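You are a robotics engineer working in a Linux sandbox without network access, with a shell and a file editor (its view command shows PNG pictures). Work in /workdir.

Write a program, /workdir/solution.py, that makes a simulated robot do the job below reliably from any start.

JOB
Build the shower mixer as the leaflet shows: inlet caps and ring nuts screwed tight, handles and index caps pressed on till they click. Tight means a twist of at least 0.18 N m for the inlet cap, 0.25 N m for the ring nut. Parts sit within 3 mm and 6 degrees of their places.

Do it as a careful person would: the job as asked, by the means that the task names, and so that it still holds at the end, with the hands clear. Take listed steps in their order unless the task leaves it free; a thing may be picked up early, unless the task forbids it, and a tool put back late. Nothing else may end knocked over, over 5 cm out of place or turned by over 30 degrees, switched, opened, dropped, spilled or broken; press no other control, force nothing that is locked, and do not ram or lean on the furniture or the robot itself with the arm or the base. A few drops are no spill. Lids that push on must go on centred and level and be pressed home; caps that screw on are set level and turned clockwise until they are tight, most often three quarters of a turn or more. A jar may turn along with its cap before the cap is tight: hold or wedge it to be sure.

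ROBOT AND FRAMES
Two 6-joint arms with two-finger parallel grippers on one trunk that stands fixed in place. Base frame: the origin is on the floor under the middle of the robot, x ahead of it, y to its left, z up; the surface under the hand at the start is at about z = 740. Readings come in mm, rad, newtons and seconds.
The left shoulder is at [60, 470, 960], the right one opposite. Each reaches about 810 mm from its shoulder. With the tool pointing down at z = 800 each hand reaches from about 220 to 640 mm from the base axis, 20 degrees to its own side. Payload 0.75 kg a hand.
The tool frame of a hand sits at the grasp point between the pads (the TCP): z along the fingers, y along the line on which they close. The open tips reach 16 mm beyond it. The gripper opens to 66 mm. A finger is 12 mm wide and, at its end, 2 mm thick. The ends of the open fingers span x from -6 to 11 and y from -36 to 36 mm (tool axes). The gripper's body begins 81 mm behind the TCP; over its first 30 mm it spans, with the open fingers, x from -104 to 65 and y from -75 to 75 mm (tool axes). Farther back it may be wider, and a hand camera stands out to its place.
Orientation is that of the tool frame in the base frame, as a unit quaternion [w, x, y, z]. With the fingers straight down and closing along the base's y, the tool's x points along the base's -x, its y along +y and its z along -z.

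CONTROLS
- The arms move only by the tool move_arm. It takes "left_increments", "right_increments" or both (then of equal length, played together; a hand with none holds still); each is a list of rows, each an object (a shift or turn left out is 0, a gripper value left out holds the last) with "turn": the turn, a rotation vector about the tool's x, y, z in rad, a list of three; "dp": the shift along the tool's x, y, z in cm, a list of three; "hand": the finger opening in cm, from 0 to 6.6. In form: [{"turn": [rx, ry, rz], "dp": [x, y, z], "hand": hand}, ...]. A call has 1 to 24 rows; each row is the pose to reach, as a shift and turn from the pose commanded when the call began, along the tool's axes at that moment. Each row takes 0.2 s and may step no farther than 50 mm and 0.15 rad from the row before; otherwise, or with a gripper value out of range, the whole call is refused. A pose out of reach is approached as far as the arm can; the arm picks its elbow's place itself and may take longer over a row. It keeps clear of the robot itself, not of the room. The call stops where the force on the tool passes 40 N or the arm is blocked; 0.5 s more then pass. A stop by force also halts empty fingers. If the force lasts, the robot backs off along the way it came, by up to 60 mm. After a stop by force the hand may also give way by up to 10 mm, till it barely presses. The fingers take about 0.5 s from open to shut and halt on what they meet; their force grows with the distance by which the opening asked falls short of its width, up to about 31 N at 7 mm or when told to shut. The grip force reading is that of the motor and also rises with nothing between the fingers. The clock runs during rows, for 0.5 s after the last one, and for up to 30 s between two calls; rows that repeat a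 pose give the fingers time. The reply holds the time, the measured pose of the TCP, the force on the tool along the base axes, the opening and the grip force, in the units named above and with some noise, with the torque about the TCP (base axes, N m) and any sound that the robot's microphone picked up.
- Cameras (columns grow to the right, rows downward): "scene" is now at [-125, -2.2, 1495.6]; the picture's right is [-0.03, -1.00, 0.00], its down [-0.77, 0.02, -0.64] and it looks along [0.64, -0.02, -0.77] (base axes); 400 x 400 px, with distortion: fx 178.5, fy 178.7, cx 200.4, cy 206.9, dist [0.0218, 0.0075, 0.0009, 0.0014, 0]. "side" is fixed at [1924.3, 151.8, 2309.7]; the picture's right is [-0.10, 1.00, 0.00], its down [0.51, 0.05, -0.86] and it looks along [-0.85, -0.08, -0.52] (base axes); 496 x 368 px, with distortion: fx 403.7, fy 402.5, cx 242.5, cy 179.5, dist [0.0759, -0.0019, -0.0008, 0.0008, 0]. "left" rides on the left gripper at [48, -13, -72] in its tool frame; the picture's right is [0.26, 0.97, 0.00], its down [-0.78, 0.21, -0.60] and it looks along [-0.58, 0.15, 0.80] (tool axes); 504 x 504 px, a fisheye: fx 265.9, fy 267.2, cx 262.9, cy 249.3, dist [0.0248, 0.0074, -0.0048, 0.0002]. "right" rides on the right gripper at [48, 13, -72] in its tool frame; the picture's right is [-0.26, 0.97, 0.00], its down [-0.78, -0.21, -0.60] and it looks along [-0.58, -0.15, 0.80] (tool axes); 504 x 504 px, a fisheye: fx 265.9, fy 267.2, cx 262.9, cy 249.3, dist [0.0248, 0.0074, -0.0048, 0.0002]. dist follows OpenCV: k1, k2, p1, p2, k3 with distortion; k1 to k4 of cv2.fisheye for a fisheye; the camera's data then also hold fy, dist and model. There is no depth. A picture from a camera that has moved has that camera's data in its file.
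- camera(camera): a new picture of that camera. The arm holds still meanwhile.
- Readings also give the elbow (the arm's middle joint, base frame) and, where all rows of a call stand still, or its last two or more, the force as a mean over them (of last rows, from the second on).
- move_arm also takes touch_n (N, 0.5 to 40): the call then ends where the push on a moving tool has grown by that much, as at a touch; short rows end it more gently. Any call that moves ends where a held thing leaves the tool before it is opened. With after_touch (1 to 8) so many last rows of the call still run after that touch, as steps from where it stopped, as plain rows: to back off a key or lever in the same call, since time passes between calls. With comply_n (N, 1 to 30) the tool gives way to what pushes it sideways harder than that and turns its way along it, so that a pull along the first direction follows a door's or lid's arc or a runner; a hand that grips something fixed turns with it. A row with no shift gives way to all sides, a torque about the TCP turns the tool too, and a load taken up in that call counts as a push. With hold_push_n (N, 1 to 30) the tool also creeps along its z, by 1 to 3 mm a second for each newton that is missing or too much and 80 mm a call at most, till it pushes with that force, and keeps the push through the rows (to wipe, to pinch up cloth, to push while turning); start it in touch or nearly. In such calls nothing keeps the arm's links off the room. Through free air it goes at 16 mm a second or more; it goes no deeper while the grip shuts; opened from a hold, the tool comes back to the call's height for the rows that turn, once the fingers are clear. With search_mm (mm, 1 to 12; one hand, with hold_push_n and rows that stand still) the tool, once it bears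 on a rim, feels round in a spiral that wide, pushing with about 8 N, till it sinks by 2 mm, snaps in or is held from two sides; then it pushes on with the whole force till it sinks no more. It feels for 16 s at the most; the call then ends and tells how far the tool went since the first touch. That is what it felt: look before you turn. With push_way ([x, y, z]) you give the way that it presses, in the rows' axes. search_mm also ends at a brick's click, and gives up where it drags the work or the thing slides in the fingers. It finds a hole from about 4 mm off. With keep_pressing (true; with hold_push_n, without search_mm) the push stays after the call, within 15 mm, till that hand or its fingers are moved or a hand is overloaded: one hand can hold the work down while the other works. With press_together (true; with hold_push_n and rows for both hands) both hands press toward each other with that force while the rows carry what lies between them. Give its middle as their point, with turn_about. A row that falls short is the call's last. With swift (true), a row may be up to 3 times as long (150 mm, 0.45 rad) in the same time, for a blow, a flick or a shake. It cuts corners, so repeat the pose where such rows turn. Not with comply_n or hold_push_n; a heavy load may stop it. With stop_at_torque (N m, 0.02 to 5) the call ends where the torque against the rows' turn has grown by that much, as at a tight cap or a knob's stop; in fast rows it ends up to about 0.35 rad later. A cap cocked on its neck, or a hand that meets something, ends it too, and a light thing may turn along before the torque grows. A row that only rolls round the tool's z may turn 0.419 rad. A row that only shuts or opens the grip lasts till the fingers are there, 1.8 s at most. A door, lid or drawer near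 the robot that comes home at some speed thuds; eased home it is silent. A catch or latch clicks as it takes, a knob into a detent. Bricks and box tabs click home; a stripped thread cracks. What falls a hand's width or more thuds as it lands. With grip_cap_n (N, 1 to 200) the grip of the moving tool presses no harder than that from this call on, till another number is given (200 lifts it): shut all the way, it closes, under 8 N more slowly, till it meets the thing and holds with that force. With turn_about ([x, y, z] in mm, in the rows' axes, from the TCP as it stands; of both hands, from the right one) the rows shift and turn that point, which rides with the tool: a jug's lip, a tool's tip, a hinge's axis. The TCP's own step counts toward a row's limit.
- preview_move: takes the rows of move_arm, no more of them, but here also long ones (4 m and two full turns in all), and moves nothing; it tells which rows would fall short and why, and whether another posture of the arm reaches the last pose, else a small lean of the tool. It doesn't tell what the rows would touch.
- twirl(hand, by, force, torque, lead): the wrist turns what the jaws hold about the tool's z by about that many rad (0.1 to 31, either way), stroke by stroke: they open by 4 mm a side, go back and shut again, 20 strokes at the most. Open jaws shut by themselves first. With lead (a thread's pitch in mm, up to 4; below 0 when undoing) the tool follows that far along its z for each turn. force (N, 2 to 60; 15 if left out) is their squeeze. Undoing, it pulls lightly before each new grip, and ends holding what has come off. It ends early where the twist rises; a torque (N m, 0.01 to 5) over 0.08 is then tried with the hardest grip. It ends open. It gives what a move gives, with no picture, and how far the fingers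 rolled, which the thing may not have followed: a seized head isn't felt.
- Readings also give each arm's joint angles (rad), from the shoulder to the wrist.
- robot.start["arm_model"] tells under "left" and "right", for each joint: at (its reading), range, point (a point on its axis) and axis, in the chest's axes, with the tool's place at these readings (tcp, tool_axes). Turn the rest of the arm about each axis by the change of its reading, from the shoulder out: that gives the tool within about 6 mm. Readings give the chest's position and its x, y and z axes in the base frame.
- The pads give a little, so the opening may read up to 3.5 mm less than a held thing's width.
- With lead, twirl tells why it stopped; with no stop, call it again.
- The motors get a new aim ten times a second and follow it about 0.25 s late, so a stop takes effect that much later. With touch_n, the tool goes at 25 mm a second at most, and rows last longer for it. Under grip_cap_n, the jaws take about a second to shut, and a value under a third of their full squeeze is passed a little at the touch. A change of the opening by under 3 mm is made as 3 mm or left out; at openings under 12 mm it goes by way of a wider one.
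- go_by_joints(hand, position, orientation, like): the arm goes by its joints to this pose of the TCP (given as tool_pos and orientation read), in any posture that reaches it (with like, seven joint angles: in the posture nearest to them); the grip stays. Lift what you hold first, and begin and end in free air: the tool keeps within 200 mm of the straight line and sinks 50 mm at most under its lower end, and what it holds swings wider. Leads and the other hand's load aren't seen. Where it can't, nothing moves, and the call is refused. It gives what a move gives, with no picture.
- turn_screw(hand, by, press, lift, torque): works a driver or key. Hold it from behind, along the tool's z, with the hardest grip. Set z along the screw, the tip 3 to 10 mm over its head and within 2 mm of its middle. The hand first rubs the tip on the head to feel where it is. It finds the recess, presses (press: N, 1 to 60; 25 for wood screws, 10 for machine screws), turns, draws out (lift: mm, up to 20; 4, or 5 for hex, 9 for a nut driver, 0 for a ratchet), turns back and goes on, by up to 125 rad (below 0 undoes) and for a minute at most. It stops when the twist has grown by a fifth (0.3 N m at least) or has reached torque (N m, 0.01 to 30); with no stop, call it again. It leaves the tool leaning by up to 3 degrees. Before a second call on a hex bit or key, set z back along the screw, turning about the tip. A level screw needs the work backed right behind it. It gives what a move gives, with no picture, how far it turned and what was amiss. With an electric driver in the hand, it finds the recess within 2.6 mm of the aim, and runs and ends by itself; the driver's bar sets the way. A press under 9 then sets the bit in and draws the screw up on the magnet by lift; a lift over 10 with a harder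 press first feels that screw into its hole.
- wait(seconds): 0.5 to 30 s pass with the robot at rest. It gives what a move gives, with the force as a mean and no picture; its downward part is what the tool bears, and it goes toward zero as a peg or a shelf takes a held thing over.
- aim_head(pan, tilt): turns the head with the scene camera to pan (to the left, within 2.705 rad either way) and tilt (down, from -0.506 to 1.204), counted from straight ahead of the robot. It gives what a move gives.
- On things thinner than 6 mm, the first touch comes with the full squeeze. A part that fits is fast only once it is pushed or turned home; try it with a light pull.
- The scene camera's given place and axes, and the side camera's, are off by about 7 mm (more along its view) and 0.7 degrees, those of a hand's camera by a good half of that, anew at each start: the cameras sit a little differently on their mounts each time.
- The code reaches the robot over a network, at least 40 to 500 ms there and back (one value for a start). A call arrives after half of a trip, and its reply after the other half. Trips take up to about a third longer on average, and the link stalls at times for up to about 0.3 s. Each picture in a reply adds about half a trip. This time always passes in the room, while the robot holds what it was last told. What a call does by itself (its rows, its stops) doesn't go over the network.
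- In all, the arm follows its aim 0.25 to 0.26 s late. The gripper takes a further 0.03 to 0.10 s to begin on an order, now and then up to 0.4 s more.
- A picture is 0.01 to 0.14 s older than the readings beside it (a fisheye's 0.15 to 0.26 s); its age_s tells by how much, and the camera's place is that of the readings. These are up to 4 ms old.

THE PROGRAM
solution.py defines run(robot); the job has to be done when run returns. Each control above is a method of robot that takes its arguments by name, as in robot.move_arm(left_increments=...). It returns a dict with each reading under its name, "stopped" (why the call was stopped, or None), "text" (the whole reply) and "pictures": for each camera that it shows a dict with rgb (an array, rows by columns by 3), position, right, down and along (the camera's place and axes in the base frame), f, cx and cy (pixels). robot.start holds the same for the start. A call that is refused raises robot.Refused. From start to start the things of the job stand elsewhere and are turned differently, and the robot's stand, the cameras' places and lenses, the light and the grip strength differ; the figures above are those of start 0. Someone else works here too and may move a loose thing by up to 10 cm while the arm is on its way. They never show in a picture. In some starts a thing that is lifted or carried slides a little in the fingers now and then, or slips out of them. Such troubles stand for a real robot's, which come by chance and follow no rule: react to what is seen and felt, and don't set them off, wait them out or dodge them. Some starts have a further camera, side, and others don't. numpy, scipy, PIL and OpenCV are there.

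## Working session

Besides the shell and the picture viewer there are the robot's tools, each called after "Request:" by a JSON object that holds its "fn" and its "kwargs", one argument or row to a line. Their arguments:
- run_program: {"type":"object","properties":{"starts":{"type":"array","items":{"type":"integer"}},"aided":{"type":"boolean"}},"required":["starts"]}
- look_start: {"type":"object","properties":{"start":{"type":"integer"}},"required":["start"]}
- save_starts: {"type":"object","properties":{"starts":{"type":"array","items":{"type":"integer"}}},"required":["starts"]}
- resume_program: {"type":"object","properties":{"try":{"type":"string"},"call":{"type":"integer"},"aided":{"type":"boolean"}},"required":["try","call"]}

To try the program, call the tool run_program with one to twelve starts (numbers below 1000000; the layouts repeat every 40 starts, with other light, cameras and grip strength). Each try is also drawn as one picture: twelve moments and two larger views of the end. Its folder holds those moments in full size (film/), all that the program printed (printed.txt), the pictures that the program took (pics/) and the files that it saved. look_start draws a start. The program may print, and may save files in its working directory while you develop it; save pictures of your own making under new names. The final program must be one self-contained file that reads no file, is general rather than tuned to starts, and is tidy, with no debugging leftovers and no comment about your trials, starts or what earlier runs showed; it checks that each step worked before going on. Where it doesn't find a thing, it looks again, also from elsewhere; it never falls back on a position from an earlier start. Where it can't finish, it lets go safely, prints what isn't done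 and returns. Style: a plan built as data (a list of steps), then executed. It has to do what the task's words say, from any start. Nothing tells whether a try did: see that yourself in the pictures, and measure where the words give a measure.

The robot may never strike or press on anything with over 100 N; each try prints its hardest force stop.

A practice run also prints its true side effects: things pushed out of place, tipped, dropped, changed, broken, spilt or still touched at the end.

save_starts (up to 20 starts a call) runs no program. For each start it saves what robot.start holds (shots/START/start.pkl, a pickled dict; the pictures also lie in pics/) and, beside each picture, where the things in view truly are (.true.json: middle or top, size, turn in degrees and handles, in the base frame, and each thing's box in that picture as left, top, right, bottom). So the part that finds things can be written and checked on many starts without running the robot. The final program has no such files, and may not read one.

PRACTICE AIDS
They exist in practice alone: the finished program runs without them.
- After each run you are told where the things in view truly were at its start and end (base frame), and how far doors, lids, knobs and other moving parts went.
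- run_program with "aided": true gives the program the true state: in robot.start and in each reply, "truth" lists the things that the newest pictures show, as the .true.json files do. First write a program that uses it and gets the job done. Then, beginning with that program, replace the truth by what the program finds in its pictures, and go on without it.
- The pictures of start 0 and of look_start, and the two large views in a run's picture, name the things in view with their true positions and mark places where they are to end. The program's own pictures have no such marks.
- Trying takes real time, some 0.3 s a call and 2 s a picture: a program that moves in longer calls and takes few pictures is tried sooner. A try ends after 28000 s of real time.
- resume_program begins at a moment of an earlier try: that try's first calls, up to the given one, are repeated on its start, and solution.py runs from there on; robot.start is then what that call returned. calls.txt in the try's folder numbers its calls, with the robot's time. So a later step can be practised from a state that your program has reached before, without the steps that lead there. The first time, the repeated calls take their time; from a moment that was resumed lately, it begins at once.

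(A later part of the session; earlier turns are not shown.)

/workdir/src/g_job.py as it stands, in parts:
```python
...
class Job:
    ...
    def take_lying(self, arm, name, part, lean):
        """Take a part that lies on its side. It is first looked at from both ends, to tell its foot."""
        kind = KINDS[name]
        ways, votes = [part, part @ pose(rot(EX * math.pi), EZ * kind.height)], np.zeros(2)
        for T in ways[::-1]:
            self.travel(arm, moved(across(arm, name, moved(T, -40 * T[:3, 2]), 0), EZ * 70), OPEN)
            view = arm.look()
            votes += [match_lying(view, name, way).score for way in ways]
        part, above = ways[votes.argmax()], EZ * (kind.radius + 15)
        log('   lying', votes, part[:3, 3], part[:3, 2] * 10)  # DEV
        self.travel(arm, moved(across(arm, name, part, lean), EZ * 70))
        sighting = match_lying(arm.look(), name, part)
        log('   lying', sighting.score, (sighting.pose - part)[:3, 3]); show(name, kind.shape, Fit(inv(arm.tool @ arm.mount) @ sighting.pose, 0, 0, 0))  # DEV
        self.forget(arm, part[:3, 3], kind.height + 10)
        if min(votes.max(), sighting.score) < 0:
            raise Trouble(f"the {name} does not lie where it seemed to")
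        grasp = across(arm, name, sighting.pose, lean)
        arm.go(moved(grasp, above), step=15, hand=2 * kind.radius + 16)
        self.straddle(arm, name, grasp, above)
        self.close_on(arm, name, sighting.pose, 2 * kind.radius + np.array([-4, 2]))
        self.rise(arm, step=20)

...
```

```bash
cd /workdir; cat src/f_search.py; cat dev/t_ly2.py
```

```text
# ---------------------------------------------------------------- finding things

def lookup(view, maps, uv, layers):
    """The maps' values at pixel places, each from its own layer, and which of them are in plain view."""
    h, w = view.blind.shape
    u, v = np.clip(uv[..., 0] + 0.5, 0, w - 1).astype(int), np.clip(uv[..., 1] + 0.5, 0, h - 1).astype(int)
    seen = view.clear(uv)
    return maps[v, u, layers] * seen, seen


def brass_pattern(view, T):
    """Points of the body that should look like brass from this camera (+1), and points that should not."""
    eye = apply(inv(T), view.pose[:3, 3])
    grid = square_grid(np.arange(-100, 101, 8.0), np.arange(-96, 97, 8.0)) + EZ * 25
    depth, stuff = BODY.cast(eye, unit(grid - eye))
    brass = stuff == BRASS
    points = np.where(brass[:, None], eye + unit(grid - eye) * depth[:, None], grid)
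    return points, np.where(brass, 1, -0.7) / brass.sum()


def match_brass(view, T, span, step, turns, lifts=(0,)):
    """The poses near T, best first, at which the body would cover the brass in the picture."""
    shifts = square_grid(*[np.arange(-span, span + 1, step)] * 2)
    found = []
    for turn in turns:
        for lift in lifts:
            guess = T @ flat_pose(0, 0, lift, turn)
            X, weight = brass_pattern(view, guess)
            uv = view.project(apply(inv(view.pose), apply(guess, X) + shifts[:, None]))
            score = lookup(view, view.tints, uv, BRASS)[0] @ weight
            found.append((score.max(), moved(guess, shifts[score.argmax()])))
    return sorted(found, key=lambda pair: -pair[0])


def labels_agree(view, T):
    """Positive where the body's red and blue labels show in their places, negative where they are swapped."""
    spots = square_grid(np.linspace(38, 58, 6), np.linspace(-38, -30, 3)) + EZ * 6.2
    total = 0.0
    for flip in (1, -1):
        for way, stuff in ((-1, RED), (1, BLUE)):
            uv = view.project(apply(T, spots * [way * flip, flip, 1]))
            total += flip * lookup(view, view.tints, uv, stuff)[0].mean()
    return total


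def search_body(view):
    """A fit of the bare body anywhere on the table in this picture, or None."""
    xs, ys = np.arange(200, 760, 6.0), np.arange(-500, 500, 6.0)
    grid = square_grid(xs, ys) + EZ * (TABLE + 30)
    brass = lookup(view, view.tints, view.project(apply(inv(view.pose), grid)), BRASS)[0].reshape(len(xs), len(ys))
    mass = cv2.GaussianBlur(brass, (0, 0), 6).ravel()
    for _ in range(3):
        at = grid[mass.argmax()]
        if mass.max() < 0.2:
            break
        mass[norm(grid - at) < 110] = 0
        rough = match_brass(view, flat_pose(*at[:2], TABLE), 30, 6, np.arange(0, math.pi, 0.17))
        fits = []
        for _, T in rough[:2]:
            T = match_brass(view, T, 12, 3, (-0.08, 0, 0.08), (-14, 0, 14))[0][1]
            fits.append(view.fit(BODY, inv(view.pose) @ T, loose(15, 0.07), (5, 4, 3, 3, 2, 2, 1.2, 0.8, 0.8)))
            turned_round = fits[-1].pose @ flat_pose(0, 0, 0, math.pi)
            fits.append(view.fit(BODY, turned_round, loose(15, 0.07), (2, 1.2, 0.8, 0.8)))
        fit = max(fits, key=lambda f: f.support + 0.2 * labels_agree(view, f.pose))
        if fit.support > 0.4 and fit.count > 200:
            return fit
    return None


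def pattern(view, shape, T, most):
    """What a shape at a pose should look like: edge points with their directions and weights, and
    pairs of points across its edges with the stuff that should show at each."""
    eye = apply(inv(T), view.pose[:3, 3])
    X, out, weight, _, _ = shape.contour(eye)
    some = np.unique(np.linspace(0, len(X) - 1, most).astype(int))
    X, out, weight = X[some], out[some], weight[some]
    to_camera = inv(view.pose) @ T
    n = view.project(apply(to_camera, X + 0.1 * out)) - view.project(apply(to_camera, X))
    layer = np.rint(np.arctan2(n[:, 1], n[:, 0]) * 8 / math.pi).astype(int) % 8
    pairs = np.stack([np.vstack([X - 2 * out, X + 2 * out]), np.vstack([X + 2 * out, X - 2 * out])])
    return X, layer, weight, pairs, np.array([shape.cast(eye, unit(P - eye))[1] for P in pairs])


def scan(view, shape, T, shifts, most=90):
    """How well a shape matches the picture at these shifts from a pose."""
    X, layer, weight, pairs, stuff = pattern(view, shape, T, most)
    to_camera = inv(view.pose)
    shifts = (shifts @ to_camera[:3, :3].T)[:, None].astype(np.float32)

    def at(points):
        return view.project(apply(to_camera @ T, points).astype(np.float32) + shifts)

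    value, seen = lookup(view, view.edges, at(X), layer)
    score = value @ weight / np.maximum(seen @ weight, 0.6 * weight.sum())
    coloured, grey = np.isin(stuff[0], (BRASS, RED, BLUE)) & (stuff[0] != stuff[1]), stuff[0] == GREY
    if coloured.sum() > most / 10:
        uv, colour = at(pairs[0, coloured]), stuff[0, coloured]
        inside, seen = lookup(view, view.tints, uv, colour)
        inside = np.maximum(inside, lookup(view, view.tints, uv, GLARE)[0] * (colour == BRASS))
        outside, also = lookup(view, view.tints, at(pairs[1, coloured]), colour)
        both = seen & also
        score = (score + ((inside - outside) * both).sum(1) / np.maximum(both.sum(1), 0.6 * len(colour))) / 2
    elif grey.any():
        score = score * lookup(view, view.tints, at(pairs[0, grey]), GREY)[0].mean(1)
    return score


Sighting = namedtuple("Sighting", "score name pose")
TILE = square_grid(*[np.arange(-29, 30, 2.0)] * 2)


def sweep(view, shape, poses):
    """Where a shape matches best on the tiles round these poses, as (score, pose), best first."""
    found = []
    for T in poses:
        shifts = TILE[np.argsort(-scan(view, shape, T, TILE, 24))[:60]]
        score = scan(view, shape, T, shifts)
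        while score.max() > 0.3:
            best = shifts[score.argmax()]
            found.append((score.max(), moved(T, best)))
            score[norm(shifts - best) < 12] = 0
    return sorted(found, key=lambda pair: -pair[0])


def refits(view, shape, T, offsets, turn):
    """Fits of a shape that may have been shifted by these offsets and turned by up to an angle."""
    tiles = [moved(T, shift) @ flat_pose(0, 0, 0, yaw)
             for shift in square_grid(offsets, offsets) for yaw in np.arange(-turn, turn + 0.01, 0.04)]
    return [view.fit(shape, inv(view.pose) @ guess, loose([4, 4, 2], [0.004, 0.004, 0.04]), (5, 4, 3, 2, 1.2, 0.8, 0.8))
            for _, guess in sweep(view, shape, tiles)[:6]]


def follow_body(view, shape, T):
    """A fit of the body, as far as it is built, at or near the pose where it was last seen."""
    prior = loose([4, 4, 1], [0.004, 0.004, 0.04])
    fit = view.fit(shape, inv(view.pose) @ T, prior, (8, 6, 4, 3, 2, 1.2, 0.8, 0.8))
    return fit if fit.support > 0.3 else best_fit([fit] + refits(view, shape, T, [0.0], 0.2))


def pin_down(view, name, T, span=3):
    """The best match of a part within a small span of a pose, scored by how far it passes chance."""
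    shifts = square_grid(*[np.arange(-span, span + 1.0)] * 2)
    found = []
    for turn in np.arange(-3, 4) * 0.015 if name == PLATE else [0.0]:
        guess = T @ flat_pose(0, 0, 0, turn)
        score = scan(view, KINDS[name].shape, guess, shifts)
        found.append(Sighting(score.max() - KINDS[name].chance, name, moved(guess, shifts[score.argmax()])))
    return max(found, key=lambda s: s.score)


def plates_by_holes(view, poses, most):
    """Poses of the plate, each from one of its holes that shows on the tiles round these poses."""
    for _, T in sweep(view, PLATE_HOLE, poses)[:most]:
        ways = [T @ flat_pose(0, 0, 0, yaw) @ flat_pose(TOWER_X, 0, 0) for yaw in np.arange(0, 6.28, 0.04)]
        yield max(ways, key=lambda P: scan(view, KINDS[PLATE].shape, P, np.zeros((1, 3)))[0])


def spot_fallen_plate(view, tiles):
    """Sightings of a plate that may lean on other things or lie on top of them."""
    def faces_camera(T):
        return unit(view.pose[:3, 3] - T[:3, 3]) @ T[:3, 2] > 0.55

    lies = [pose(rot(tilt * direction(way)), EZ * 29 * math.sin(tilt))
            for tilt in (0.25, 0.5, 0.7) for way in np.arange(8) * math.pi / 4] + [np.eye(4), pose(None, EZ * 28)]
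    fits = [view.fit(KINDS[PLATE].shape, inv(view.pose) @ T, loose(8, 0.1), (4, 3, 3, 2, 1.5, 1, 1))
            for T in plates_by_holes(view, filter(faces_camera, (T @ lie for T in tiles for lie in lies)), 30)]
    return [Sighting(fit.support - 0.47, PLATE, view.pose @ fit.pose)
            for fit in fits if fit.count > 130 and faces_camera(view.pose @ fit.pose)]


def match_lying(view, name, T):
    """The best match of a part that lies on its side near a pose. With so many more poses to choose from,
    chance matches better than for a part that stands."""
    prior = loose([1.5, 4, 4], [0.12, 0.03, 0.001])
    fit = view.fit(KINDS[name].shape, inv(view.pose) @ T, prior, (5, 4, 3, 2, 1.5, 1, 1))
    sighting = pin_down(view, name, view.pose @ fit.pose, 0)
    return sighting._replace(score=sighting.score - 0.08)


def spot_lying(view, name, tiles):
    """Sightings of a round part that lies on its side."""
    kind = KINDS[name]
    on_side = pose(rot(EY * math.pi / 2), (-kind.height / 2, 0, kind.radius))
    lies = [T @ flat_pose(0, 0, 0, yaw) @ on_side for T in tiles for yaw in np.arange(20) * math.pi / 10]
    return [match_lying(view, name, T) for _, T in sweep(view, kind.shape, lies)[:12]]


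def spot_parts(view, names, fallen):
    """The parts of these kinds in a picture, each place explained by its best match only. The kind that
    may have fallen is also looked for in other poses."""
    centres = square_grid(np.arange(230, 720, 60.0), np.arange(-630, 631, 60.0)) + EZ * (TRAY - 1)
    seen = apply(inv(view.pose), centres)
    tiles = [pose(None, c) for c in centres[(norm(seen) < 2 * (view.pose[2, 3] - TABLE)) & (unit(seen)[:, 2] > 0.5)]]
    found = spot_lying(view, fallen, tiles) if fallen not in (None, PLATE) else []
    for name in names:
        if name != PLATE:
            found += [pin_down(view, name, T) for _, T in sweep(view, KINDS[name].shape, tiles)[:8]]
        elif fallen == PLATE:
            found += spot_fallen_plate(view, tiles)
        else:
            found += [pin_down(view, name, T) for T in plates_by_holes(view, tiles, 6)]
    kept = []
    for s in apart([s for s in found if s.score > 0]):
        eye = view.pose[:3, 3]
        rays = unit(apply(s.pose, square_grid([-4, 4], [-4, 4]) + EZ * 15) - eye)
        covered = any(KINDS[k.name].shape.cast(apply(inv(k.pose), eye), rays @ k.pose[:3, :3])[1].max() >= 0
                      for k in kept)
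        if s.name != STRAINER or not covered:
            kept.append(s)
    return kept


def footprint(sighting):
    """Discs that cover a part as seen from above, as rows of x, y and radius."""
    kind = KINDS[sighting.name]
    spine = np.outer((-47, 0, 47), EX) if sighting.name == PLATE else np.outer((0.2, 0.5, 0.8), EZ * kind.height)
    return np.c_[apply(sighting.pose, spine)[:, :2], [kind.radius] * 3]


def apart(sightings):
    """The sightings, best first, without those that stand where a better one does."""
    kept = []
    for s in sorted(sightings, key=lambda s: -s.score):
        a = footprint(s)[:, None]
        if not any((norm(a[..., :2] - b[:, :2]) < a[..., 2] + b[:, 2] - 2).any() for b in map(footprint, kept)):
            kept.append(s)
    return kept


def fit_held(view, mount, name, held):
    """The pose in the hand of a part that was last known at held, and may have slid or swung since."""
    kind = KINDS[name]
    lever = np.eye(6)
    lever[0, 4], lever[1, 3] = kind.hold, -kind.hold
    prior = lever.T @ loose(1.5, [0.03, 0.03, 0.03 if name == PLATE else 0.001]) @ lever
    tool, pivot = view.pose @ inv(mount), pose(None, apply(held, (0, 0, kind.hold + 3)))
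    shifts = square_grid(np.arange(-6, 6.1, 0.75), np.arange(-6, 10.1, 0.75))[:, [0, 2, 1]]
    found = []
    for pitch in np.arange(-6, 7) * 0.06:
        guess = pivot @ pose(rot(EY * pitch)) @ inv(pivot) @ held
        score = scan(view, kind.shape, tool @ guess, shifts @ tool[:3, :3].T)
        found.append((score.max(), moved(guess, shifts[score.argmax()])))
    guesses = [guess for _, guess in sorted(found, key=lambda pair: -pair[0])[:3]]
    stayed = view.fit(kind.shape, inv(mount) @ held, prior, (4, 3, 2, 1.5, 1, 1))
    slid = best_fit(view.fit(kind.shape, inv(mount) @ guess, prior, (2, 1.5, 1, 1)) for guess in guesses)
    return slid if slid.support > max(0.42, 1.25 * stayed.support) else stayed


def colour_gain(view, T, without, name, at):
    """How much better the colours in a picture agree with a shape once a part stands on it at a place."""
    kind, eye = KINDS[name], apply(inv(T), view.pose[:3, 3])
    span = np.linspace(-1.6, 1.6, 40) * kind.radius
    rays = unit(square_grid(span, span) + at + EZ * kind.height / 2 - eye)
    uv = view.project(apply(inv(view.pose) @ T, eye + 100 * rays))
    before, after = (np.where(np.isin(stuff, (BRASS, RED, BLUE)), stuff, GREY)
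                     for _, stuff in (shape.cast(eye, rays) for shape in (without, without.joined(kind.shape, at))))
    differ = (before != after) & view.clear(uv)
    gain = lookup(view, view.tints, uv, after)[0] - lookup(view, view.tints, uv, before)[0]
    return float(gain[differ].sum() / max(differ.sum(), 10))
from common import *
from multiprocessing import Pool
import random
def one(a):
    run,i=a;s=shots(run)[i];v=mkview(s);name=s['tag']
    wanted=sorted(n for n in KINDS if KINDS[n].side==s['side'] and n!=PLATE)
    S=spot_parts(v,wanted,name); S0=spot_parts(v,wanted,None)
    ly=[k for k in S if k.pose[2,2]<0.5 and (np.abs(apply(inv(s['body']),k.pose[:3,3])[:2])>(92,70)).any()]
    up=[round(float(k.score),2) for k in S0 if k.name==name]
    out=[]
    for k in ly:
        t=min((t for t in s['truth']),key=lambda t:norm(t['centre'][:2]-k.pose[:2,3]))
        out.append((round(float(k.score),2),t['name'] if norm(t['centre'][:2]-k.pose[:2,3])<40 else k.pose[:2,3].round()))
    return run,s['call'],name,up,out
if __name__=='__main__':
    jobs=[]
    for run in ['026_start%d'%n for n in (53,54,55,56,57,59,60,61,62,63)]:
        S=shots(run)
        for i,s in enumerate(S):
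            if s['tag'] in KINDS and s['tag']!=PLATE and s['gap']>64 and s['body'] is not None and s['truth'] and (not s['fits'] or s['fits'][0][0]==s['tag']) and s['side']==KINDS[s['tag']].side: jobs.append((run,i))
    random.seed(1); jobs=random.sample(jobs,150); print(len(jobs),flush=True)
    with Pool(2) as p: R=p.map(one,jobs)
    pickle.dump(R,open('ly2.pkl','wb'))
    for r in R:
        if any(o[0]>0.04 for o in r[4]): print(*r)
```

Request:
{"fn": "run_program", "kwargs": {
  "starts": [54,63],
  "aided": true
}}

```text
start 54: the program ran to its end; ended at 224 s after 101 calls; force stops 0; side effects: none; picture: runs/032_start54/film.png
truly, at the start (base frame, mm): mixer body middle [502.0, 30.0, 769.0], turned 100.0 degrees; mesh strainer middle [458.0, 396.0, 755.0], turned -92.0 degrees; red cartridge middle [536.0, 353.0, 774.0], turned -92.0 degrees; chrome sleeve middle [546.0, -193.0, 762.0], turned -92.0 degrees; mesh strainer middle [456.0, 341.0, 755.0], turned -92.0 degrees; blue cartridge middle [566.0, 306.0, 774.0], turned 154.0 degrees; chrome sleeve middle [540.0, -356.0, 762.0], turned -92.0 degrees; cover plate middle [626.0, -278.0, 749.0], turned -92.0 degrees; inlet cap middle [454.0, 286.0, 754.0], turned -92.0 degrees; ring nut middle [616.0, 350.0, 752.0], turned -92.0 degrees; red handle middle [467.0, -232.0, 759.0], turned -92.0 degrees; red index cap middle [442.0, -173.0, 749.0], turned -92.0 degrees; inlet cap middle [451.0, 224.0, 754.0], turned -92.0 degrees; ring nut middle [613.0, 260.0, 752.0], turned -92.0 degrees; blue handle middle [465.0, -312.0, 759.0], turned -92.0 degrees; blue index cap middle [434.0, -369.0, 749.0], turned -92.0 degrees
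truly, at the end (base frame, mm): mixer body middle [307.0, 7.0, 769.0], turned 168.0 degrees; mesh strainer middle [458.0, 396.0, 755.0], turned -92.0 degrees; red cartridge middle [536.0, 353.0, 774.0], turned -92.0 degrees; chrome sleeve middle [546.0, -193.0, 762.0], turned -92.0 degrees; mesh strainer middle [456.0, 341.0, 755.0], turned -92.0 degrees; blue cartridge middle [566.0, 306.0, 774.0], turned 154.0 degrees; chrome sleeve middle [540.0, -356.0, 762.0], turned -92.0 degrees; cover plate middle [626.0, -278.0, 749.0], turned -92.0 degrees; inlet cap middle [311.0, 306.0, 754.0], turned -57.0 degrees; ring nut middle [616.0, 350.0, 752.0], turned -92.0 degrees; red handle middle [467.0, -232.0, 759.0], turned -92.0 degrees; red index cap middle [442.0, -173.0, 749.0], turned -92.0 degrees; inlet cap middle [451.0, 224.0, 754.0], turned -92.0 degrees; ring nut middle [613.0, 260.0, 752.0], turned -92.0 degrees; blue handle middle [465.0, -312.0, 759.0], turned -92.0 degrees; blue index cap middle [434.0, -369.0, 749.0], turned -92.0 degrees
tion.py", line 2073, in close_on
    _close_on(self, arm, name, part, gaps)
    ~~~~~~~~~^^^^^^^^^^^^^^^^^^^^^^^^^^^^^
  File "solution.py", line 1589, in close_on
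    least, most = gaps or KINDS[name].width + np.array([-3.5, 2])
                  ^^^^^^^^^^^^^^^^^^^^^^^^^^^^^^^^^^^^^^^^^^^^^^^
ValueError: The truth value of an array with more than one element is ambiguous. Use a.any() or a.all()

start 63: the program ran to its end; ended at 304 s after 132 calls; force stops 0; side effects: none; picture: runs/032_start63/film.png
truly, at the start (base frame, mm): mixer body middle [545.0, 27.0, 769.0], turned 35.0 degrees; mesh strainer middle [465.0, 415.0, 755.0], turned -90.0 degrees; red cartridge middle [499.0, 366.0, 774.0], turned 78.0 degrees; chrome sleeve middle [554.0, -186.0, 762.0], turned -93.0 degrees; mesh strainer middle [465.0, 360.0, 755.0], turned -90.0 degrees; blue cartridge middle [530.0, 311.0, 774.0], turned 68.0 degrees; chrome sleeve middle [545.0, -350.0, 762.0], turned -93.0 degrees; cover plate middle [632.0, -272.0, 749.0], turned -93.0 degrees; inlet cap middle [465.0, 305.0, 754.0], turned -90.0 degrees; ring nut middle [625.0, 375.0, 752.0], turned -90.0 degrees; red handle middle [474.0, -224.0, 759.0], turned -93.0 degrees; red index cap middle [450.0, -165.0, 749.0], turned -93.0 degrees; inlet cap middle [465.0, 243.0, 754.0], turned -90.0 degrees; ring nut middle [625.0, 285.0, 752.0], turned -90.0 degrees; blue handle middle [470.0, -304.0, 759.0], turned -93.0 degrees; blue index cap middle [439.0, -360.0, 749.0], turned -93.0 degrees
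truly, at the end (base frame, mm): mixer body middle [298.0, 10.0, 769.0], turned 25.0 degrees; mesh strainer middle [338.0, 272.0, 747.0], turned -53.0 degrees; red cartridge middle [499.0, 366.0, 774.0], turned 78.0 degrees; chrome sleeve middle [554.0, -186.0, 762.0], turned -93.0 degrees; mesh strainer middle [465.0, 360.0, 755.0], turned -90.0 degrees; blue cartridge middle [530.0, 311.0, 774.0], turned 68.0 degrees; chrome sleeve middle [545.0, -350.0, 762.0], turned -93.0 degrees; cover plate middle [632.0, -272.0, 749.0], turned -93.0 degrees; inlet cap middle [465.0, 305.0, 754.0], turned 133.0 degrees; ring nut middle [625.0, 375.0, 752.0], turned -90.0 degrees; red handle middle [474.0, -224.0, 759.0], turned -93.0 degrees; red index cap middle [450.0, -165.0, 749.0], turned -93.0 degrees; inlet cap middle [465.0, 243.0, 754.0], turned -90.0 degrees; ring nut middle [625.0, 285.0, 752.0], turned -90.0 degrees; blue handle middle [470.0, -304.0, 759.0], turned -93.0 degrees; blue index cap middle [439.0, -360.0, 749.0], turned -93.0 degrees
tion.py", line 2073, in close_on
    _close_on(self, arm, name, part, gaps)
    ~~~~~~~~~^^^^^^^^^^^^^^^^^^^^^^^^^^^^^
  File "solution.py", line 1589, in close_on
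    least, most = gaps or KINDS[name].width + np.array([-3.5, 2])
                  ^^^^^^^^^^^^^^^^^^^^^^^^^^^^^^^^^^^^^^^^^^^^^^^
ValueError: The truth value of an array with more than one element is ambiguous. Use a.any() or a.all()
```

```bash
cd /workdir; cat dev/ly2.txt; for r in 54 63; do echo == $r; grep -E "RESULT|TROUBLE|lying|Error|straddle|sees" runs/032_start$r/log.txt | cut -c1-220; done; grep -n "gaps" src/g_job.py
```

```text
150
026_start56 723 chrome sleeve [0.41, 0.16, 0.1] [(0.15, array([ 676., -152.])), (0.09, array([ 630., -653.]))]
026_start59 714 chrome sleeve [0.07, 0.02] [(0.05, array([725., -28.]))]
026_start62 56 mesh strainer [] [(0.1, array([732.,  11.]))]
026_start56 769 chrome sleeve [0.36, 0.1, 0.07] [(0.15, array([ 685., -162.]))]
026_start56 771 chrome sleeve [0.35] [(0.25, array([ 746., -171.]))]
026_start61 448 ring nut [0.44, 0.43, 0.09, 0.08, 0.07, 0.07] [(0.07, array([624., 219.]))]
026_start57 60 mesh strainer [] [(0.1, array([740.,  17.]))]
026_start61 693 chrome sleeve [0.35, 0.33, 0.03] [(0.08, array([ 708., -387.]))]
026_start61 691 chrome sleeve [0.35, 0.33, 0.09, 0.01] [(0.11, array([ 487., -283.]))]
026_start55 240 inlet cap [0.27, 0.09, 0.07] [(0.1, 'ring nut')]
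026_start57 58 mesh strainer [0.26, 0.15, 0.01] [(0.1, array([685., 612.]))]
026_start56 763 chrome sleeve [0.17, 0.1] [(0.13, array([ 681., -155.])), (0.08, array([ 631., -655.]))]
== 54
64       sees ring nut 0.44 [610. 264.] ring nut 0.42 [612. 355.] inlet cap 0.37 [449. 288.] red cartridge 0.31 [532. 357.] mesh strainer 0.30 [451. 344.] inlet cap 0.29 [447. 225.] mesh strainer 0.27 [452. 400.] blue ca
66       sees ring nut 0.44 [612. 355.] ring nut 0.41 [610. 263.] ring nut 0.06 [734.  42.]
68       sees ring nut 0.46 [611. 264.] blue cartridge 0.43 [563. 310.] mesh strainer 0.29 [452. 346.] inlet cap 0.27 [451. 289.] mesh strainer 0.25 [453. 401.] inlet cap 0.25 [449. 226.] ring nut 0.12 [612. 356.]
71    straddle [-0.1 -0.3 -1.4] [ 2.  -1.2  3.9]
89       sees ring nut 0.34 [611. 265.] inlet cap 0.27 [298. 303.] mesh strainer 0.26 [454. 401.] inlet cap 0.25 [448. 227.] blue cartridge 0.23 [562. 311.] mesh strainer 0.22 [453. 346.]
89 RESULT toppled inlet cap [([311.0, 306.0, 754.0], 'tilt', 90), ([451.0, 224.0, 754.0], 'tilt', 0)]
91       sees inlet cap 0.32 [450. 227.] inlet cap 0.15 [314. 315.]
96    lying [0.6 0.5] [313.6 314.6 756.2] [-8.4 -5.5  0.1]
98    lying 0.28 [ 1.1  0.2 -0.5]
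100    straddle [-0.   0.4 -1.5] [ 0.3 -2.1  5.7]
    self.take_lying(arm, name, sighting.pose, 0.25 if away else 0.55)
  File "solution.py", line 1662, in take_lying
ValueError: The truth value of an array with more than one element is ambiguous. Use a.any() or a.all()
== 63
54       sees ring nut 0.41 [626. 285.] ring nut 0.40 [627. 376.] inlet cap 0.39 [465. 305.] red cartridge 0.35 [499. 366.] inlet cap 0.28 [465. 242.] mesh strainer 0.27 [465. 361.] mesh strainer 0.24 [465. 416.] blue ca
56       sees ring nut 0.44 [627. 284.] ring nut 0.42 [627. 376.] ring nut 0.05 [742.  31.]
58       sees blue cartridge 0.44 [532. 311.] ring nut 0.42 [628. 284.] red cartridge 0.36 [501. 367.] ring nut 0.34 [628. 376.] inlet cap 0.29 [467. 305.] inlet cap 0.27 [467. 241.] mesh strainer 0.25 [466. 417.] mesh s
61    straddle [ 0.4 -0.2 -1.5] [ 2.9 -0.3  3.1]
83       sees inlet cap 0.35 [268. 271.] blue cartridge 0.35 [531. 311.] ring nut 0.34 [627. 285.] mesh strainer 0.26 [467. 417.] inlet cap 0.26 [467. 242.] mesh strainer 0.23 [466. 360.]
83 RESULT toppled inlet cap [([269.0, 271.0, 751.0], 'tilt', 180), ([465.0, 243.0, 754.0], 'tilt', 0)]
85       sees inlet cap 0.29 [269. 272.] inlet cap 0.28 [467. 243.]
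88    straddle [-0.1  0.5 -1.3] [ 1.9 -0.7  5. ]
92 RESULT fetched inlet cap [([268.0, 270.0, 881.0], 'tilt', 180), ([465.0, 243.0, 754.0], 'tilt', 0)] [269.1 271.  741.4]
101       sees ring nut 0.43 [627. 374.] inlet cap 0.32 [466. 239.] inlet cap 0.31 [466. 302.] mesh strainer 0.28 [466. 415.] red cartridge 0.28 [501. 365.] mesh strainer 0.25 [467. 359.]
105    straddle [-0.3  0.1 -1.1] [1.2 1.1 3.7]
118       sees ring nut 0.33 [629. 286.] inlet cap 0.28 [467. 243.] blue cartridge 0.26 [532. 312.] inlet cap 0.25 [467. 306.] mesh strainer 0.22 [329. 266.] mesh strainer 0.12 [468. 361.]
118 RESULT toppled mesh strainer [([338.0, 272.0, 747.0], 'tilt', 90), ([465.0, 360.0, 755.0], 'tilt', 0)]
120       sees inlet cap 0.34 [469. 242.]
122       sees inlet cap 0.34 [468. 243.] inlet cap 0.33 [468. 306.] red cartridge 0.29 [501. 367.] mesh strainer 0.14 [346. 278.]
127    lying [0.3 0.3] [328.4 264.5 748.6] [ 7.9  6.1 -0. ]
130    lying 0.23 [ 1.   0.6 -0.6]
132    straddle [ 0.3 -0.4 -0.8] [-7.   3.9  4.3]
    self.take_lying(arm, name, sighting.pose, 0.25 if away else 0.55)
  File "solution.py", line 1662, in take_lying
ValueError: The truth value of an array with more than one element is ambiguous. Use a.any() or a.all()
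328:    def close_on(self, arm, name, part, gaps=None):
329:        least, most = gaps or KINDS[name].width + np.array([-3.5, 2])
```

```bash
cd /workdir; sed -i 's/self.close_on(arm, name, sighting.pose, 2 \* kind.radius + np.array(\[-4, 2\]))/self.close_on(arm, name, sighting.pose, (2 * kind.radius - 4, 2 * kind.radius + 2))/' src/g_job.py; grep -n "close_on" src/g_job.py; dev/build.sh dev/topple.py; cat src/d_models.py
```

```text
315:        self.close_on(arm, name, now, (36, 48) if by_web else None)
328:    def close_on(self, arm, name, part, gaps=None):
402:        self.close_on(arm, name, sighting.pose, (2 * kind.radius - 4, 2 * kind.radius + 2))
554:        self.close_on(arm, step.part, part)


# ---------------------------------------------------------------- the things of the job

TABLE, TRAY = 740.0, 744.0
TOWER_X, TOWER_TOP, NECK_Y, NECK_TOP = 42.0, 58.0, 47.0, 40.15


def body_shape():
    """Origin under the middle of the base plate, x from the red tower to the blue one."""
    s = Shape()
    s.block((-87.5, -63.6, 0), (87.5, 63.6, 6.2), GREY, 0, 0.6, 0.6, 0)
    s.block((-66, -21.9, 3), (66, 21.9, 34.05), BRASS, 3, 0.7, 0, 0)
    s.block((-14.1, -60.7, 3), (14.1, 60.7, 29.8), BRASS, 3, 0.7, 0, 0)
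    s.blocks.append((66, -8, 10, 82, 8, 26, BRASS))
    for way, stuff, bore in ((-1, RED, 12.9), (1, BLUE, 10.95)):
        s.patch(*sorted((way * 35.4, way * 61.25)), -40, -28.1, 6.2, stuff, 1.0)
        at = (way * TOWER_X, 0)
        s.rod(at, 24.35, 31, 37.15, BRASS, 0.4, top=0.7, sides=0, foot=0.5)
        s.rod(at, 16.3, 37.15, TOWER_TOP, BRASS, 0.8, top=0.01, foot=0, seam=0.5)
        s.hole(at, bore, TOWER_TOP, 0.5, BRASS, 1.0)
        at = (0, way * NECK_Y)
        s.rod(at, 10.1, 29.8, NECK_TOP, BRASS, 0.8, top=0.01, foot=0, seam=0.3)
        s.hole(at, 7.0, NECK_TOP, 0.5, BRASS, 1.0)
        s.blocks.append((-10, min(way * 60, way * 77), 6, 10, max(way * 60, way * 77), 26, BRASS))
    return s


def turned(*rods, hole=None, mouth=None):
    """A round part, origin under its foot: rods as (radius, top, stuff, options) from the foot up, and the
    radii of the openings in its top and its foot."""
    s, z = Shape(), 0.0
    for radius, top, stuff, options in rods:
        s.rod((0, 0), radius, z, top, stuff, **options)
        z = top
    if hole:
        s.hole((0, 0), hole, z, 0.2, rods[-1][2], 1.0)
    if mouth:
        s.ring((0, 0), mouth, 0, -1, -1, 0.2, rods[0][2], 1.0, 1.0, 2)
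    return s


def cartridge_shape(radius, spindle, metal, colour):
    return turned((radius, 20, metal, dict(top=0.6)), (radius, 28.1, colour, dict(top=0, foot=0)),
                  (radius, 28.2, metal, dict(top=0.6, foot=0)), (6.95, 42.8, colour, dict(fillet=0.3, top=0.2)),
                  (spindle, 60.3, BRASS, dict(fillet=0.3, top=0.3, foot=0.7)))


def handle_shape(colour):
    return turned((20, 18.6, CHROME, dict(top=0, sides=0.3, foot=0.3)), (20, 25.4, colour, dict(fillet=1, top=0.1)),
                  (8, 30.3, CHROME, dict(fillet=0.5, top=0.3, sides=0.3, foot=0.1)))


def plate_shape():
    s = Shape()
    s.block((-76, -29, 0), (76, 29, 10), CHROME, 0, 1.0, 1.0, 0.2)
    for way in (-1, 1):
        s.hole((way * TOWER_X, 0), 23.2, 10, 0, CHROME, 1.0)
        s.windows.append((way * TOWER_X, 0, 23.2))
    return s


def hole_shape():
    s = Shape()
    s.hole((0, 0), 23.2, 10, 0, CHROME, 1.0)
    return s


BODY, PLATE_HOLE = body_shape(), hole_shape()
MESH = turned((6.5, 22, GREY, dict(fillet=0.2, top=1)))
CAP = turned((13.8, 20.2, BRASS, dict(fillet=0.4, top=0.4)), mouth=10.4)
NUT = turned((19.2, 15.8, BRASS, dict(fillet=0.4, top=0.4)), hole=7.5)
SLEEVE = turned((25, 16, CHROME, dict(fillet=0.4, top=1, sides=0.3, foot=0.3)),
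                (22.5, 36, CHROME, dict(fillet=0.4, top=1, sides=0.3, foot=0, seam=0.6)), hole=20.2)
STRAINER, PLATE = "mesh strainer", "cover plate"

# The fingers hold a part where it is width wide, with their tips at the height hold above its foot.
# chance is the match that its shape also finds where something else stands.
Kind = namedtuple("Kind", "shape radius height width hold chance side")
KINDS = {
    STRAINER: Kind(MESH, 6.5, 22, 13, 14.5, 0.68, "left"),
    "inlet cap": Kind(CAP, 14, 20.2, 27.6, 7, 0.6, "left"),
    "red cartridge": Kind(cartridge_shape(12.5, 4.8, BRASS, RED), 12.5, 60.3, 14, 34.5, 0.48, "left"),
    "blue cartridge": Kind(cartridge_shape(10.6, 3.8, GREY, BLUE), 10.6, 60.3, 14, 34.5, 0.43, "left"),
    "ring nut": Kind(NUT, 19.5, 15.8, 38.4, 5.5, 0.48, "left"),
    "chrome sleeve": Kind(SLEEVE, 25, 36, 45, 22, 0.55, "right"),
    PLATE: Kind(plate_shape(), 29, 10, 58, 3, 0.55, "right"),
    "red handle": Kind(handle_shape(RED), 20, 30.3, 40, 10, 0.5, "right"),
    "blue handle": Kind(handle_shape(BLUE), 20, 30.3, 40, 10, 0.5, "right"),
    "red index cap": Kind(turned((12, 10.6, RED, dict(fillet=1, top=0.2))), 12, 10.6, 24, 3.5, 0.55, "right"),
    "blue index cap": Kind(turned((12, 10.6, BLUE, dict(fillet=1, top=0.2))), 12, 10.6, 24, 3.5, 0.55, "right"),
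}

# How a part goes on: the heights of its foot where it meets the rim, where it comes to rest and where
# it is home; the radius of the fit; the tilt with which it is set on and how far it then slides toward
# its low side (pegs) or away from it (sockets); the twist that makes it tight.
Join = namedtuple("Join", "rim rest home radius tilt slide twist", defaults=[0.0])
JOINS = {
    STRAINER: Join(NECK_TOP, 28, 28, 6.5, 0.14, 2.5),
    "inlet cap": Join(NECK_TOP, 37, 33, 10, 0.12, -2.5, 0.18),
    "red cartridge": Join(TOWER_TOP, 30, 30, 12.5, 0.11, 2.5),
    "blue cartridge": Join(TOWER_TOP, 30, 30, 10.6, 0.11, 2.5),
    "ring nut": Join(TOWER_TOP, 51, 47, 16.5, 0.07, -1.5, 0.25),
    "chrome sleeve": Join(63, 36.5, 36.5, 20, 0.09, -2.5),
    PLATE: Join(72.5, 52.5, 52.5, 23, 0.08, -2.5),
    "red handle": Join(90.3, 74.5, 73.5, 4.5, 0.2, -2),
    "blue handle": Join(90.3, 74.5, 73.5, 4.5, 0.2, -2),
    "red index cap": Join(103.8, 100, 99, 8, 0.12, -2),
    "blue index cap": Join(103.8, 100, 99, 8, 0.12, -2),
}

# A finger, in tool axes with y counted outward from its tip: three straight edges that show
# against the table, each with its outward direction, and the corners of its three convex pieces.
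FINGER_EDGES = [((6.4, 0, 16), (-0.2, 0, 16), (0, -1, 1)),
                ((-2.3, 0.2, 14), (-24.9, 6.43, -48), (-1, -1, 0)),
                ((8.5, 3.3, 13.7), (17.34, 22.0, -30), (1, 1, 0.5))]
FINGER_PIECES = [[(7.8, 0, 16), (-1.6, 0, 16), (8, 2.35, 16), (19, 5.7, -38.8), (19, 25.8, -38.8), (-27, 7.2, -54)],
                 [(x, y, z) for x, z in ((19, -38.8), (24.7, -44), (27.3, -48.7), (27, -53), (24.4, -56.5), (18, -60))
                  for y in (7.3, 27.2)] + [(-25, 7.6, -57)],
                 [(x, y, z) for x in (18.5, -20) for y in (8, 27.2) for z in (-58, -80)]]


def finger_shape(gap, eye):
    s = Shape()
    for way in (-1, 1):
        for edge in FINGER_EDGES:
            a, b, out = np.array(edge) * [1, way, 1]
            a, b = a + EY * way * gap / 2, b + EY * way * gap / 2
            s.line(a, b, unit(eye - a), unit(out), 0, DARK, 1, 1, 3, 1.5)
    return s


def finger_mask(view, mount, gap):
    """The pixels of a hand's picture that its own fingers and palm cover."""
    mask = np.zeros(view.blind.shape, np.uint8)
    steps = np.linspace(0, 1, 9)[:, None]
    for way in (-1, 1):
        for piece in FINGER_PIECES:
            corners = apply(inv(mount), (np.array(piece) + EY * gap / 2) * [1, way, 1])
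            for face in ConvexHull(corners).simplices:
                rim = np.vstack([corners[face[k - 1]] * (1 - steps) + corners[face[k]] * steps for k in range(3)])
                cv2.fillPoly(mask, [np.rint(view.project(rim)).astype(np.int32)], 1)
    mask[int(view.c[1] + 0.55 * view.f[1]):] = 1
    return cv2.dilate(mask, cv2.getStructuringElement(cv2.MORPH_ELLIPSE, (5, 5)))


def finger_clearance(T, gap, sightings):
    """How near the fingers, opened to a gap at a pose, come to any of these parts."""
    tip, root = np.array(FINGER_PIECES[0]).reshape(2, 3, 3)
    points = np.vstack([np.linspace(a, b, 12) for a in tip for b in root] + FINGER_PIECES[1:]) + EY * gap / 2
    points = apply(T, np.vstack([points, points * [1, -1, 1]]))
    nearest = 50.0
    for s in sightings:
        low = points[points[:, 2] < s.pose[2, 3] + KINDS[s.name].height + 6]
        for *centre, radius in footprint(s):
            nearest = (norm(low[:, :2] - centre) - radius).min(initial=nearest)
    return nearest
```

Request:
{"fn": "run_program", "kwargs": {
  "starts": [54,63],
  "aided": true
}}

```text
start 54: the program ran to its end; ended at 1002 s after 405 calls; force stops 0; side effects: none; picture: runs/033_start54/film.png
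truly, at the start (base frame, mm): mixer body middle [502.0, 30.0, 769.0], turned 100.0 degrees; mesh strainer middle [458.0, 396.0, 755.0], turned -92.0 degrees; red cartridge middle [536.0, 353.0, 774.0], turned -92.0 degrees; chrome sleeve middle [546.0, -193.0, 762.0], turned -92.0 degrees; mesh strainer middle [456.0, 341.0, 755.0], turned -92.0 degrees; blue cartridge middle [566.0, 306.0, 774.0], turned 154.0 degrees; chrome sleeve middle [540.0, -356.0, 762.0], turned -92.0 degrees; cover plate middle [626.0, -278.0, 749.0], turned -92.0 degrees; inlet cap middle [454.0, 286.0, 754.0], turned -92.0 degrees; ring nut middle [616.0, 350.0, 752.0], turned -92.0 degrees; red handle middle [467.0, -232.0, 759.0], turned -92.0 degrees; red index cap middle [442.0, -173.0, 749.0], turned -92.0 degrees; inlet cap middle [451.0, 224.0, 754.0], turned -92.0 degrees; ring nut middle [613.0, 260.0, 752.0], turned -92.0 degrees; blue handle middle [465.0, -312.0, 759.0], turned -92.0 degrees; blue index cap middle [434.0, -369.0, 749.0], turned -92.0 degrees
truly, at the end (base frame, mm): mixer body middle [308.0, -1.0, 769.0], turned 155.0 degrees; mesh strainer middle [156.0, 179.0, 751.0], turned -69.0 degrees; red cartridge middle [535.0, 355.0, 774.0], turned 36.0 degrees; chrome sleeve middle [545.0, -193.0, 762.0], turned 148.0 degrees; mesh strainer middle [458.0, 396.0, 755.0], turned -130.0 degrees; blue cartridge middle [271.0, 242.0, 751.0], turned 133.0 degrees; chrome sleeve middle [540.0, -356.0, 762.0], turned -92.0 degrees; cover plate middle [626.0, -278.0, 749.0], turned -92.0 degrees; inlet cap middle [455.0, 286.0, 754.0], turned -114.0 degrees; ring nut middle [616.0, 350.0, 752.0], turned -92.0 degrees; red handle middle [466.0, -233.0, 759.0],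 turned 3.0 degrees; red index cap middle [442.0, -173.0, 749.0], turned -92.0 degrees; inlet cap middle [452.0, 224.0, 754.0], turned -92.0 degrees; ring nut middle [613.0, 260.0, 752.0], turned -92.0 degrees; blue handle middle [465.0, -312.0, 759.0], turned -92.0 degrees; blue index cap middle [434.0, -368.0, 749.0], turned -92.0 degrees
The mixer is built.

start 63: the program ran to its end; ended at 1130 s after 409 calls; force stops 0; side effects: none; picture: runs/033_start63/film.png
truly, at the start (base frame, mm): mixer body middle [545.0, 27.0, 769.0], turned 35.0 degrees; mesh strainer middle [465.0, 415.0, 755.0], turned -90.0 degrees; red cartridge middle [499.0, 366.0, 774.0], turned 78.0 degrees; chrome sleeve middle [554.0, -186.0, 762.0], turned -93.0 degrees; mesh strainer middle [465.0, 360.0, 755.0], turned -90.0 degrees; blue cartridge middle [530.0, 311.0, 774.0], turned 68.0 degrees; chrome sleeve middle [545.0, -350.0, 762.0], turned -93.0 degrees; cover plate middle [632.0, -272.0, 749.0], turned -93.0 degrees; inlet cap middle [465.0, 305.0, 754.0], turned -90.0 degrees; ring nut middle [625.0, 375.0, 752.0], turned -90.0 degrees; red handle middle [474.0, -224.0, 759.0], turned -93.0 degrees; red index cap middle [450.0, -165.0, 749.0], turned -93.0 degrees; inlet cap middle [465.0, 243.0, 754.0], turned -90.0 degrees; ring nut middle [625.0, 285.0, 752.0], turned -90.0 degrees; blue handle middle [470.0, -304.0, 759.0], turned -93.0 degrees; blue index cap middle [439.0, -360.0, 749.0], turned -93.0 degrees
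truly, at the end (base frame, mm): mixer body middle [299.0, 11.0, 769.0], turned 27.0 degrees; mesh strainer middle [344.0, 285.0, 747.0], turned 115.0 degrees; red cartridge middle [289.0, 314.0, 753.0], turned 106.0 degrees; chrome sleeve middle [554.0, -186.0, 762.0], turned -93.0 degrees; blue cartridge middle [529.0, 312.0, 774.0], turned -132.0 degrees; chrome sleeve middle [541.0, -351.0, 762.0], turned 154.0 degrees; cover plate middle [632.0, -272.0, 749.0], turned -93.0 degrees; inlet cap middle [464.0, 306.0, 754.0], turned 106.0 degrees; ring nut middle [625.0, 375.0, 752.0], turned -90.0 degrees; red handle middle [319.0, -343.0, 757.0], turned -35.0 degrees; red index cap middle [450.0, -165.0, 749.0], turned -93.0 degrees; inlet cap middle [465.0, 243.0, 754.0], turned -90.0 degrees; ring nut middle [625.0, 285.0, 752.0], turned -90.0 degrees; blue handle middle [470.0, -304.0, 759.0], turned -93.0 degrees; blue index cap middle [439.0, -360.0, 749.0], turned -93.0 degrees; cartridge tray middle [550.0, 330.0, 746.0], turned -90.0 degrees
The mixer is built.
```

```bash
cd /workdir; for r in 54 63; do echo == $r; grep -E "RESULT|TROUBLE|lying|Error|straddle|gap|lower" runs/033_start$r/log.txt | cut -c1-200; done
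```

```text
== 54
23    drag gap 7.6
36    drag gap 6.5
76    straddle [-0.3  0.6 -1.8] [ 1.5 -0.8  4. ]
78    gap 27.0
94 RESULT toppled inlet cap [([259.0, 265.0, 751.0], 'tilt', 180), ([451.0, 224.0, 754.0], 'tilt', 0)]
99    straddle [ 0.1  0.  -1.5] [ 2.5 -1.4  4.8]
101    gap 27.0
103 RESULT fetched inlet cap [([260.0, 264.0, 880.0], 'tilt', 179), ([451.0, 224.0, 754.0], 'tilt', 0)] [255.6 266.6 742.5]
115    straddle [ 0.6  0.3 -1.9] [ 3.2 -0.4  4.1]
120    gap 11.6
136 RESULT toppled mesh strainer [([156.0, 179.0, 751.0], 'tilt', 180), ([456.0, 341.0, 755.0], 'tilt', 0)]
145    straddle [ 1.  -0.6 -0. ] [-0.9 -0.4  4. ]
147    gap 11.6
149 RESULT fetched mesh strainer [([456.0, 343.0, 880.0], 'tilt', 0)] [452.2 344.2 744.7]
162    straddle [ 0.6  0.5 -0.3] [ 2.7 -1.1  3.6]
163    gap 12.7
178 RESULT toppled red cartridge [([287.0, 243.0, 753.0], 'tilt', 90)]
186    lying [ 0.7 -0.5] [276.8 274.7 753.9] [ 2.4 -9.7 -0.2]
188    lying 0.37 [-0.4  0.2 -0.6]
190    straddle [-0.7  1.6 -1.2] [-3.7  6.2  4.2]
193    gap 23.8
197       lower -1 [ 0.9 -1.5  0.5] [-3.4  7.3 10.8]
198       lower -7 [ 2.5 -3.6  0.1] [-4.7  8.3 18.3]
207    straddle [ 0.5 -0.5 -2.5] [ 2.3 -1.3  4. ]
209    gap 12.7
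211 RESULT fetched red cartridge [([327.0, 234.0, 901.0], 'tilt', 0)] [324.2 236.2 741.3]
222    straddle [ 1.8 -0.5  0.3] [-0.9  1.   3.3]
227    gap 12.7
241 RESULT toppled blue cartridge [([271.0, 242.0, 751.0], 'tilt', 90)]
249    lying [ 0.7 -0.3] [289.4 264.6 752.6] [-7.2 -7.  -0.2]
251    lying 0.42 [-0.1 -0.2 -0.6]
261    straddle [ -24.1   48.  -183. ] [-0.5 -1.1  4.3]
261 TROUBLE the fingers do not get down beside the blue cartridge [([271.0, 242.0, 751.0], 'tilt', 90)]
282    lying [ 0.7 -0.3] [289.3 264.8 753. ] [-7.1 -7.  -0.2]
284    lying 0.41 [ 0.2 -0.5 -0.6]
294    straddle [ -44.4   58.3 -174.3] [-1.8  2.5  2.9]
294 TROUBLE the fingers do not get down beside the blue cartridge [([271.0, 242.0, 751.0], 'tilt', 90)]
294 RESULT fetched blue cartridge [([271.0, 242.0, 751.0], 'tilt', 90)] [562.8 309.  742.6]
307    straddle [ 0.   0.2 -1.7] [-7.8 -5.4  3.6]
310    gap 43.5
326 RESULT toppled chrome sleeve [([316.0, -331.0, 758.0], 'tilt', 0), ([540.0, -356.0, 762.0], 'tilt', 0)]
331    straddle [-1.3 -0.4 -3.1] [ 1.7 -0.1  4.7]
336    gap 43.7
338 RESULT fetched chrome sleeve [([317.0, -332.0, 889.0], 'tilt', 1), ([540.0, -356.0, 762.0], 'tilt', 0)] [ 318.5 -326.6  739.9]
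349    straddle [-0.5  0.1 -1.4] [2.5 0.8 4.7]
351    gap 38.9
366 RESULT toppled red handle [([377.0, -348.0, 760.0], 'tilt', 90)]
373    lying [ 0.7 -0.6] [ 378.6 -328.5  762.5] [  0.4 -10.   -0.2]
375    lying 0.29 [ 0.7  0.6 -0.6]
377    straddle [-0.6 -0.3 -1.5] [1.9 0.2 5.3]
379    gap 38.3
383       lower -1 [-0.2  1.4 -0.3] [-2.9 -5.8  9. ]
392    straddle [ 1.3 -0.5 -0.9] [0.1 0.  6.4]
394    gap 38.6
396 RESULT fetched red handle [([319.0, -220.0, 885.0], 'tilt', 0)] [ 320.6 -215.6  740.4]
== 63
20    drag gap 5.5
61    straddle [ 0.3  0.1 -1.8] [-7.1  3.8  4.1]
63    gap 26.9
74 RESULT toppled inlet cap [([308.0, 275.0, 754.0], 'tilt', 90), ([465.0, 243.0, 754.0], 'tilt', 0)]
82    lying [0.5 0.6] [314.4 283.2 756.8] [-6.7 -7.4  0.1]
85    lying 0.29 [ 1.1 -0.7 -0.1]
87    straddle [-0.7  1.5 -1.3] [-2.3  3.2  4.9]
89    gap 27.1
93       lower -1 [ 0.8 -1.9  1.2] [-6.2  5.8 12.1]
94       lower -7 [ 2.3 -3.8 -1. ] [-6.6  5.4 15.7]
103    straddle [-0.  -0.3 -2. ] [ 1.4 -1.   3.6]
105    gap 26.8
107 RESULT fetched inlet cap [([323.0, 238.0, 879.0], 'tilt', 0), ([465.0, 243.0, 754.0], 'tilt', 0)] [325.5 237.3 740.9]
118    straddle [-0.3  1.1 -1.9] [ 2.4 -1.4  3.6]
121    gap 11.6
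133 RESULT toppled mesh strainer [([335.0, 304.0, 747.0], 'tilt', 90), ([465.0, 360.0, 755.0], 'tilt', 0)]
140    lying [0.3 0.3] [324.  302.1 749.3] [8.8 4.7 0. ]
143    lying -0.34 [ 0.4  1.9 -0. ]
143 TROUBLE the mesh strainer does not lie where it seemed to [([335.0, 304.0, 747.0], 'tilt', 90), ([465.0, 360.0, 755.0], 'tilt', 0)]
154    straddle [ 1.5 -0.4  0.1] [0.5 0.  3.7]
156    gap 11.5
158 RESULT fetched mesh strainer [([335.0, 304.0, 747.0], 'tilt', 90), ([464.0, 361.0, 881.0], 'tilt', 0)] [467.3 360.1 742.3]
169    straddle [ 0.3  0.2 -0.6] [ 2.3 -1.2  4.3]
170    gap 12.8
182 RESULT toppled red cartridge [([309.0, 239.0, 753.0], 'tilt', 90)]
189    lying [ 0.7 -0.8] [339.1 247.7 753.5] [-9.5 -3.  -0.2]
192    lying 0.37 [ 0.1 -0.5 -0.7]
202    straddle [ -18.1   25.3 -136.3] [-2.5  1.7  2.5]
202 TROUBLE the fingers do not get down beside the red cartridge [([309.0, 239.0, 753.0], 'tilt', 90)]
222    lying [ 0.7 -0.5] [338.8 248.  753.8] [-9.5 -3.  -0.3]
225    lying 0.36 [ 0.4 -0.6 -0.7]
235    straddle [ -22.7   24.6 -142.8] [-0.1  0.   4.7]
235 TROUBLE the fingers do not get down beside the red cartridge [([309.0, 239.0, 753.0], 'tilt', 90)]
235 RESULT fetched red cartridge [([309.0, 239.0, 753.0], 'tilt', 90)] [500.3 365.9 743.7]
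244    straddle [ 1.  -0.8  0.3] [ 3.2 -1.8  3.4]
247    gap 12.5
259 RESULT toppled blue cartridge [([330.0, 341.0, 751.0], 'tilt', 90)]
266    lying [ 0.7 -0.4] [331.8 310.5 752.6] [-0.4 10.  -0.2]
268    lying 0.41 [ 0.4 -0.2 -1.6]
270    straddle [-0.3  0.  -1.9] [3.  0.2 4.6]
272    gap 19.5
276       lower -1 [ 0.  -1.3  0.1] [-0.6  0.3 11.7]
277       lower -7 [ 2.9 -3.  -0.3] [-6.6  7.7 23.1]
289    lying [ 0.7 -0.4] [324.5 238.1 751.5] [ 9.1  4.1 -0.2]
291    lying 0.43 [-0.1 -0.6 -0.4]
293    straddle [-0.8 -0.4 -1. ] [-7.1  3.5  3.9]
296    gap 19.4
300       lower -1 [ 0.9 -1.2 -0.2] [-2.6  6.6  7.5]
309    straddle [-0.6 -0.1 -2.1] [ 2.6 -0.6  4. ]
311    gap 12.5
313 RESULT fetched blue cartridge [([318.0, 239.0, 901.0], 'tilt', 0)] [321.2 238.8 740.1]
329    straddle [ 0.3 -0.9 -1.4] [ 3.9 -0.1  3.4]
331    gap 43.8
346 RESULT toppled chrome sleeve [([554.0, -186.0, 762.0], 'tilt', 0), ([331.0, -332.0, 758.0], 'tilt', 0)]
351    straddle [-0.7  0.2 -1.9] [1.3 0.3 3.6]
353    gap 43.8
355 RESULT fetched chrome sleeve [([554.0, -186.0, 762.0], 'tilt', 0), ([331.0, -331.0, 891.0], 'tilt', 1)] [ 335.  -339.7  739.9]
366    straddle [-0.3  0.6 -0.8] [ 3.2 -0.1  3.9]
367    gap 38.9
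382 RESULT toppled red handle [([319.0, -343.0, 757.0], 'tilt', 157)]
394 TROUBLE no red handle is to be seen [([319.0, -343.0, 757.0], 'tilt', 157)]
406 TROUBLE no red handle is to be seen [([319.0, -343.0, 757.0], 'tilt', 157)]
406 RESULT fetched red handle [([319.0, -343.0, 757.0], 'tilt', 157)] [ 481.  -235.5  744.5]
```

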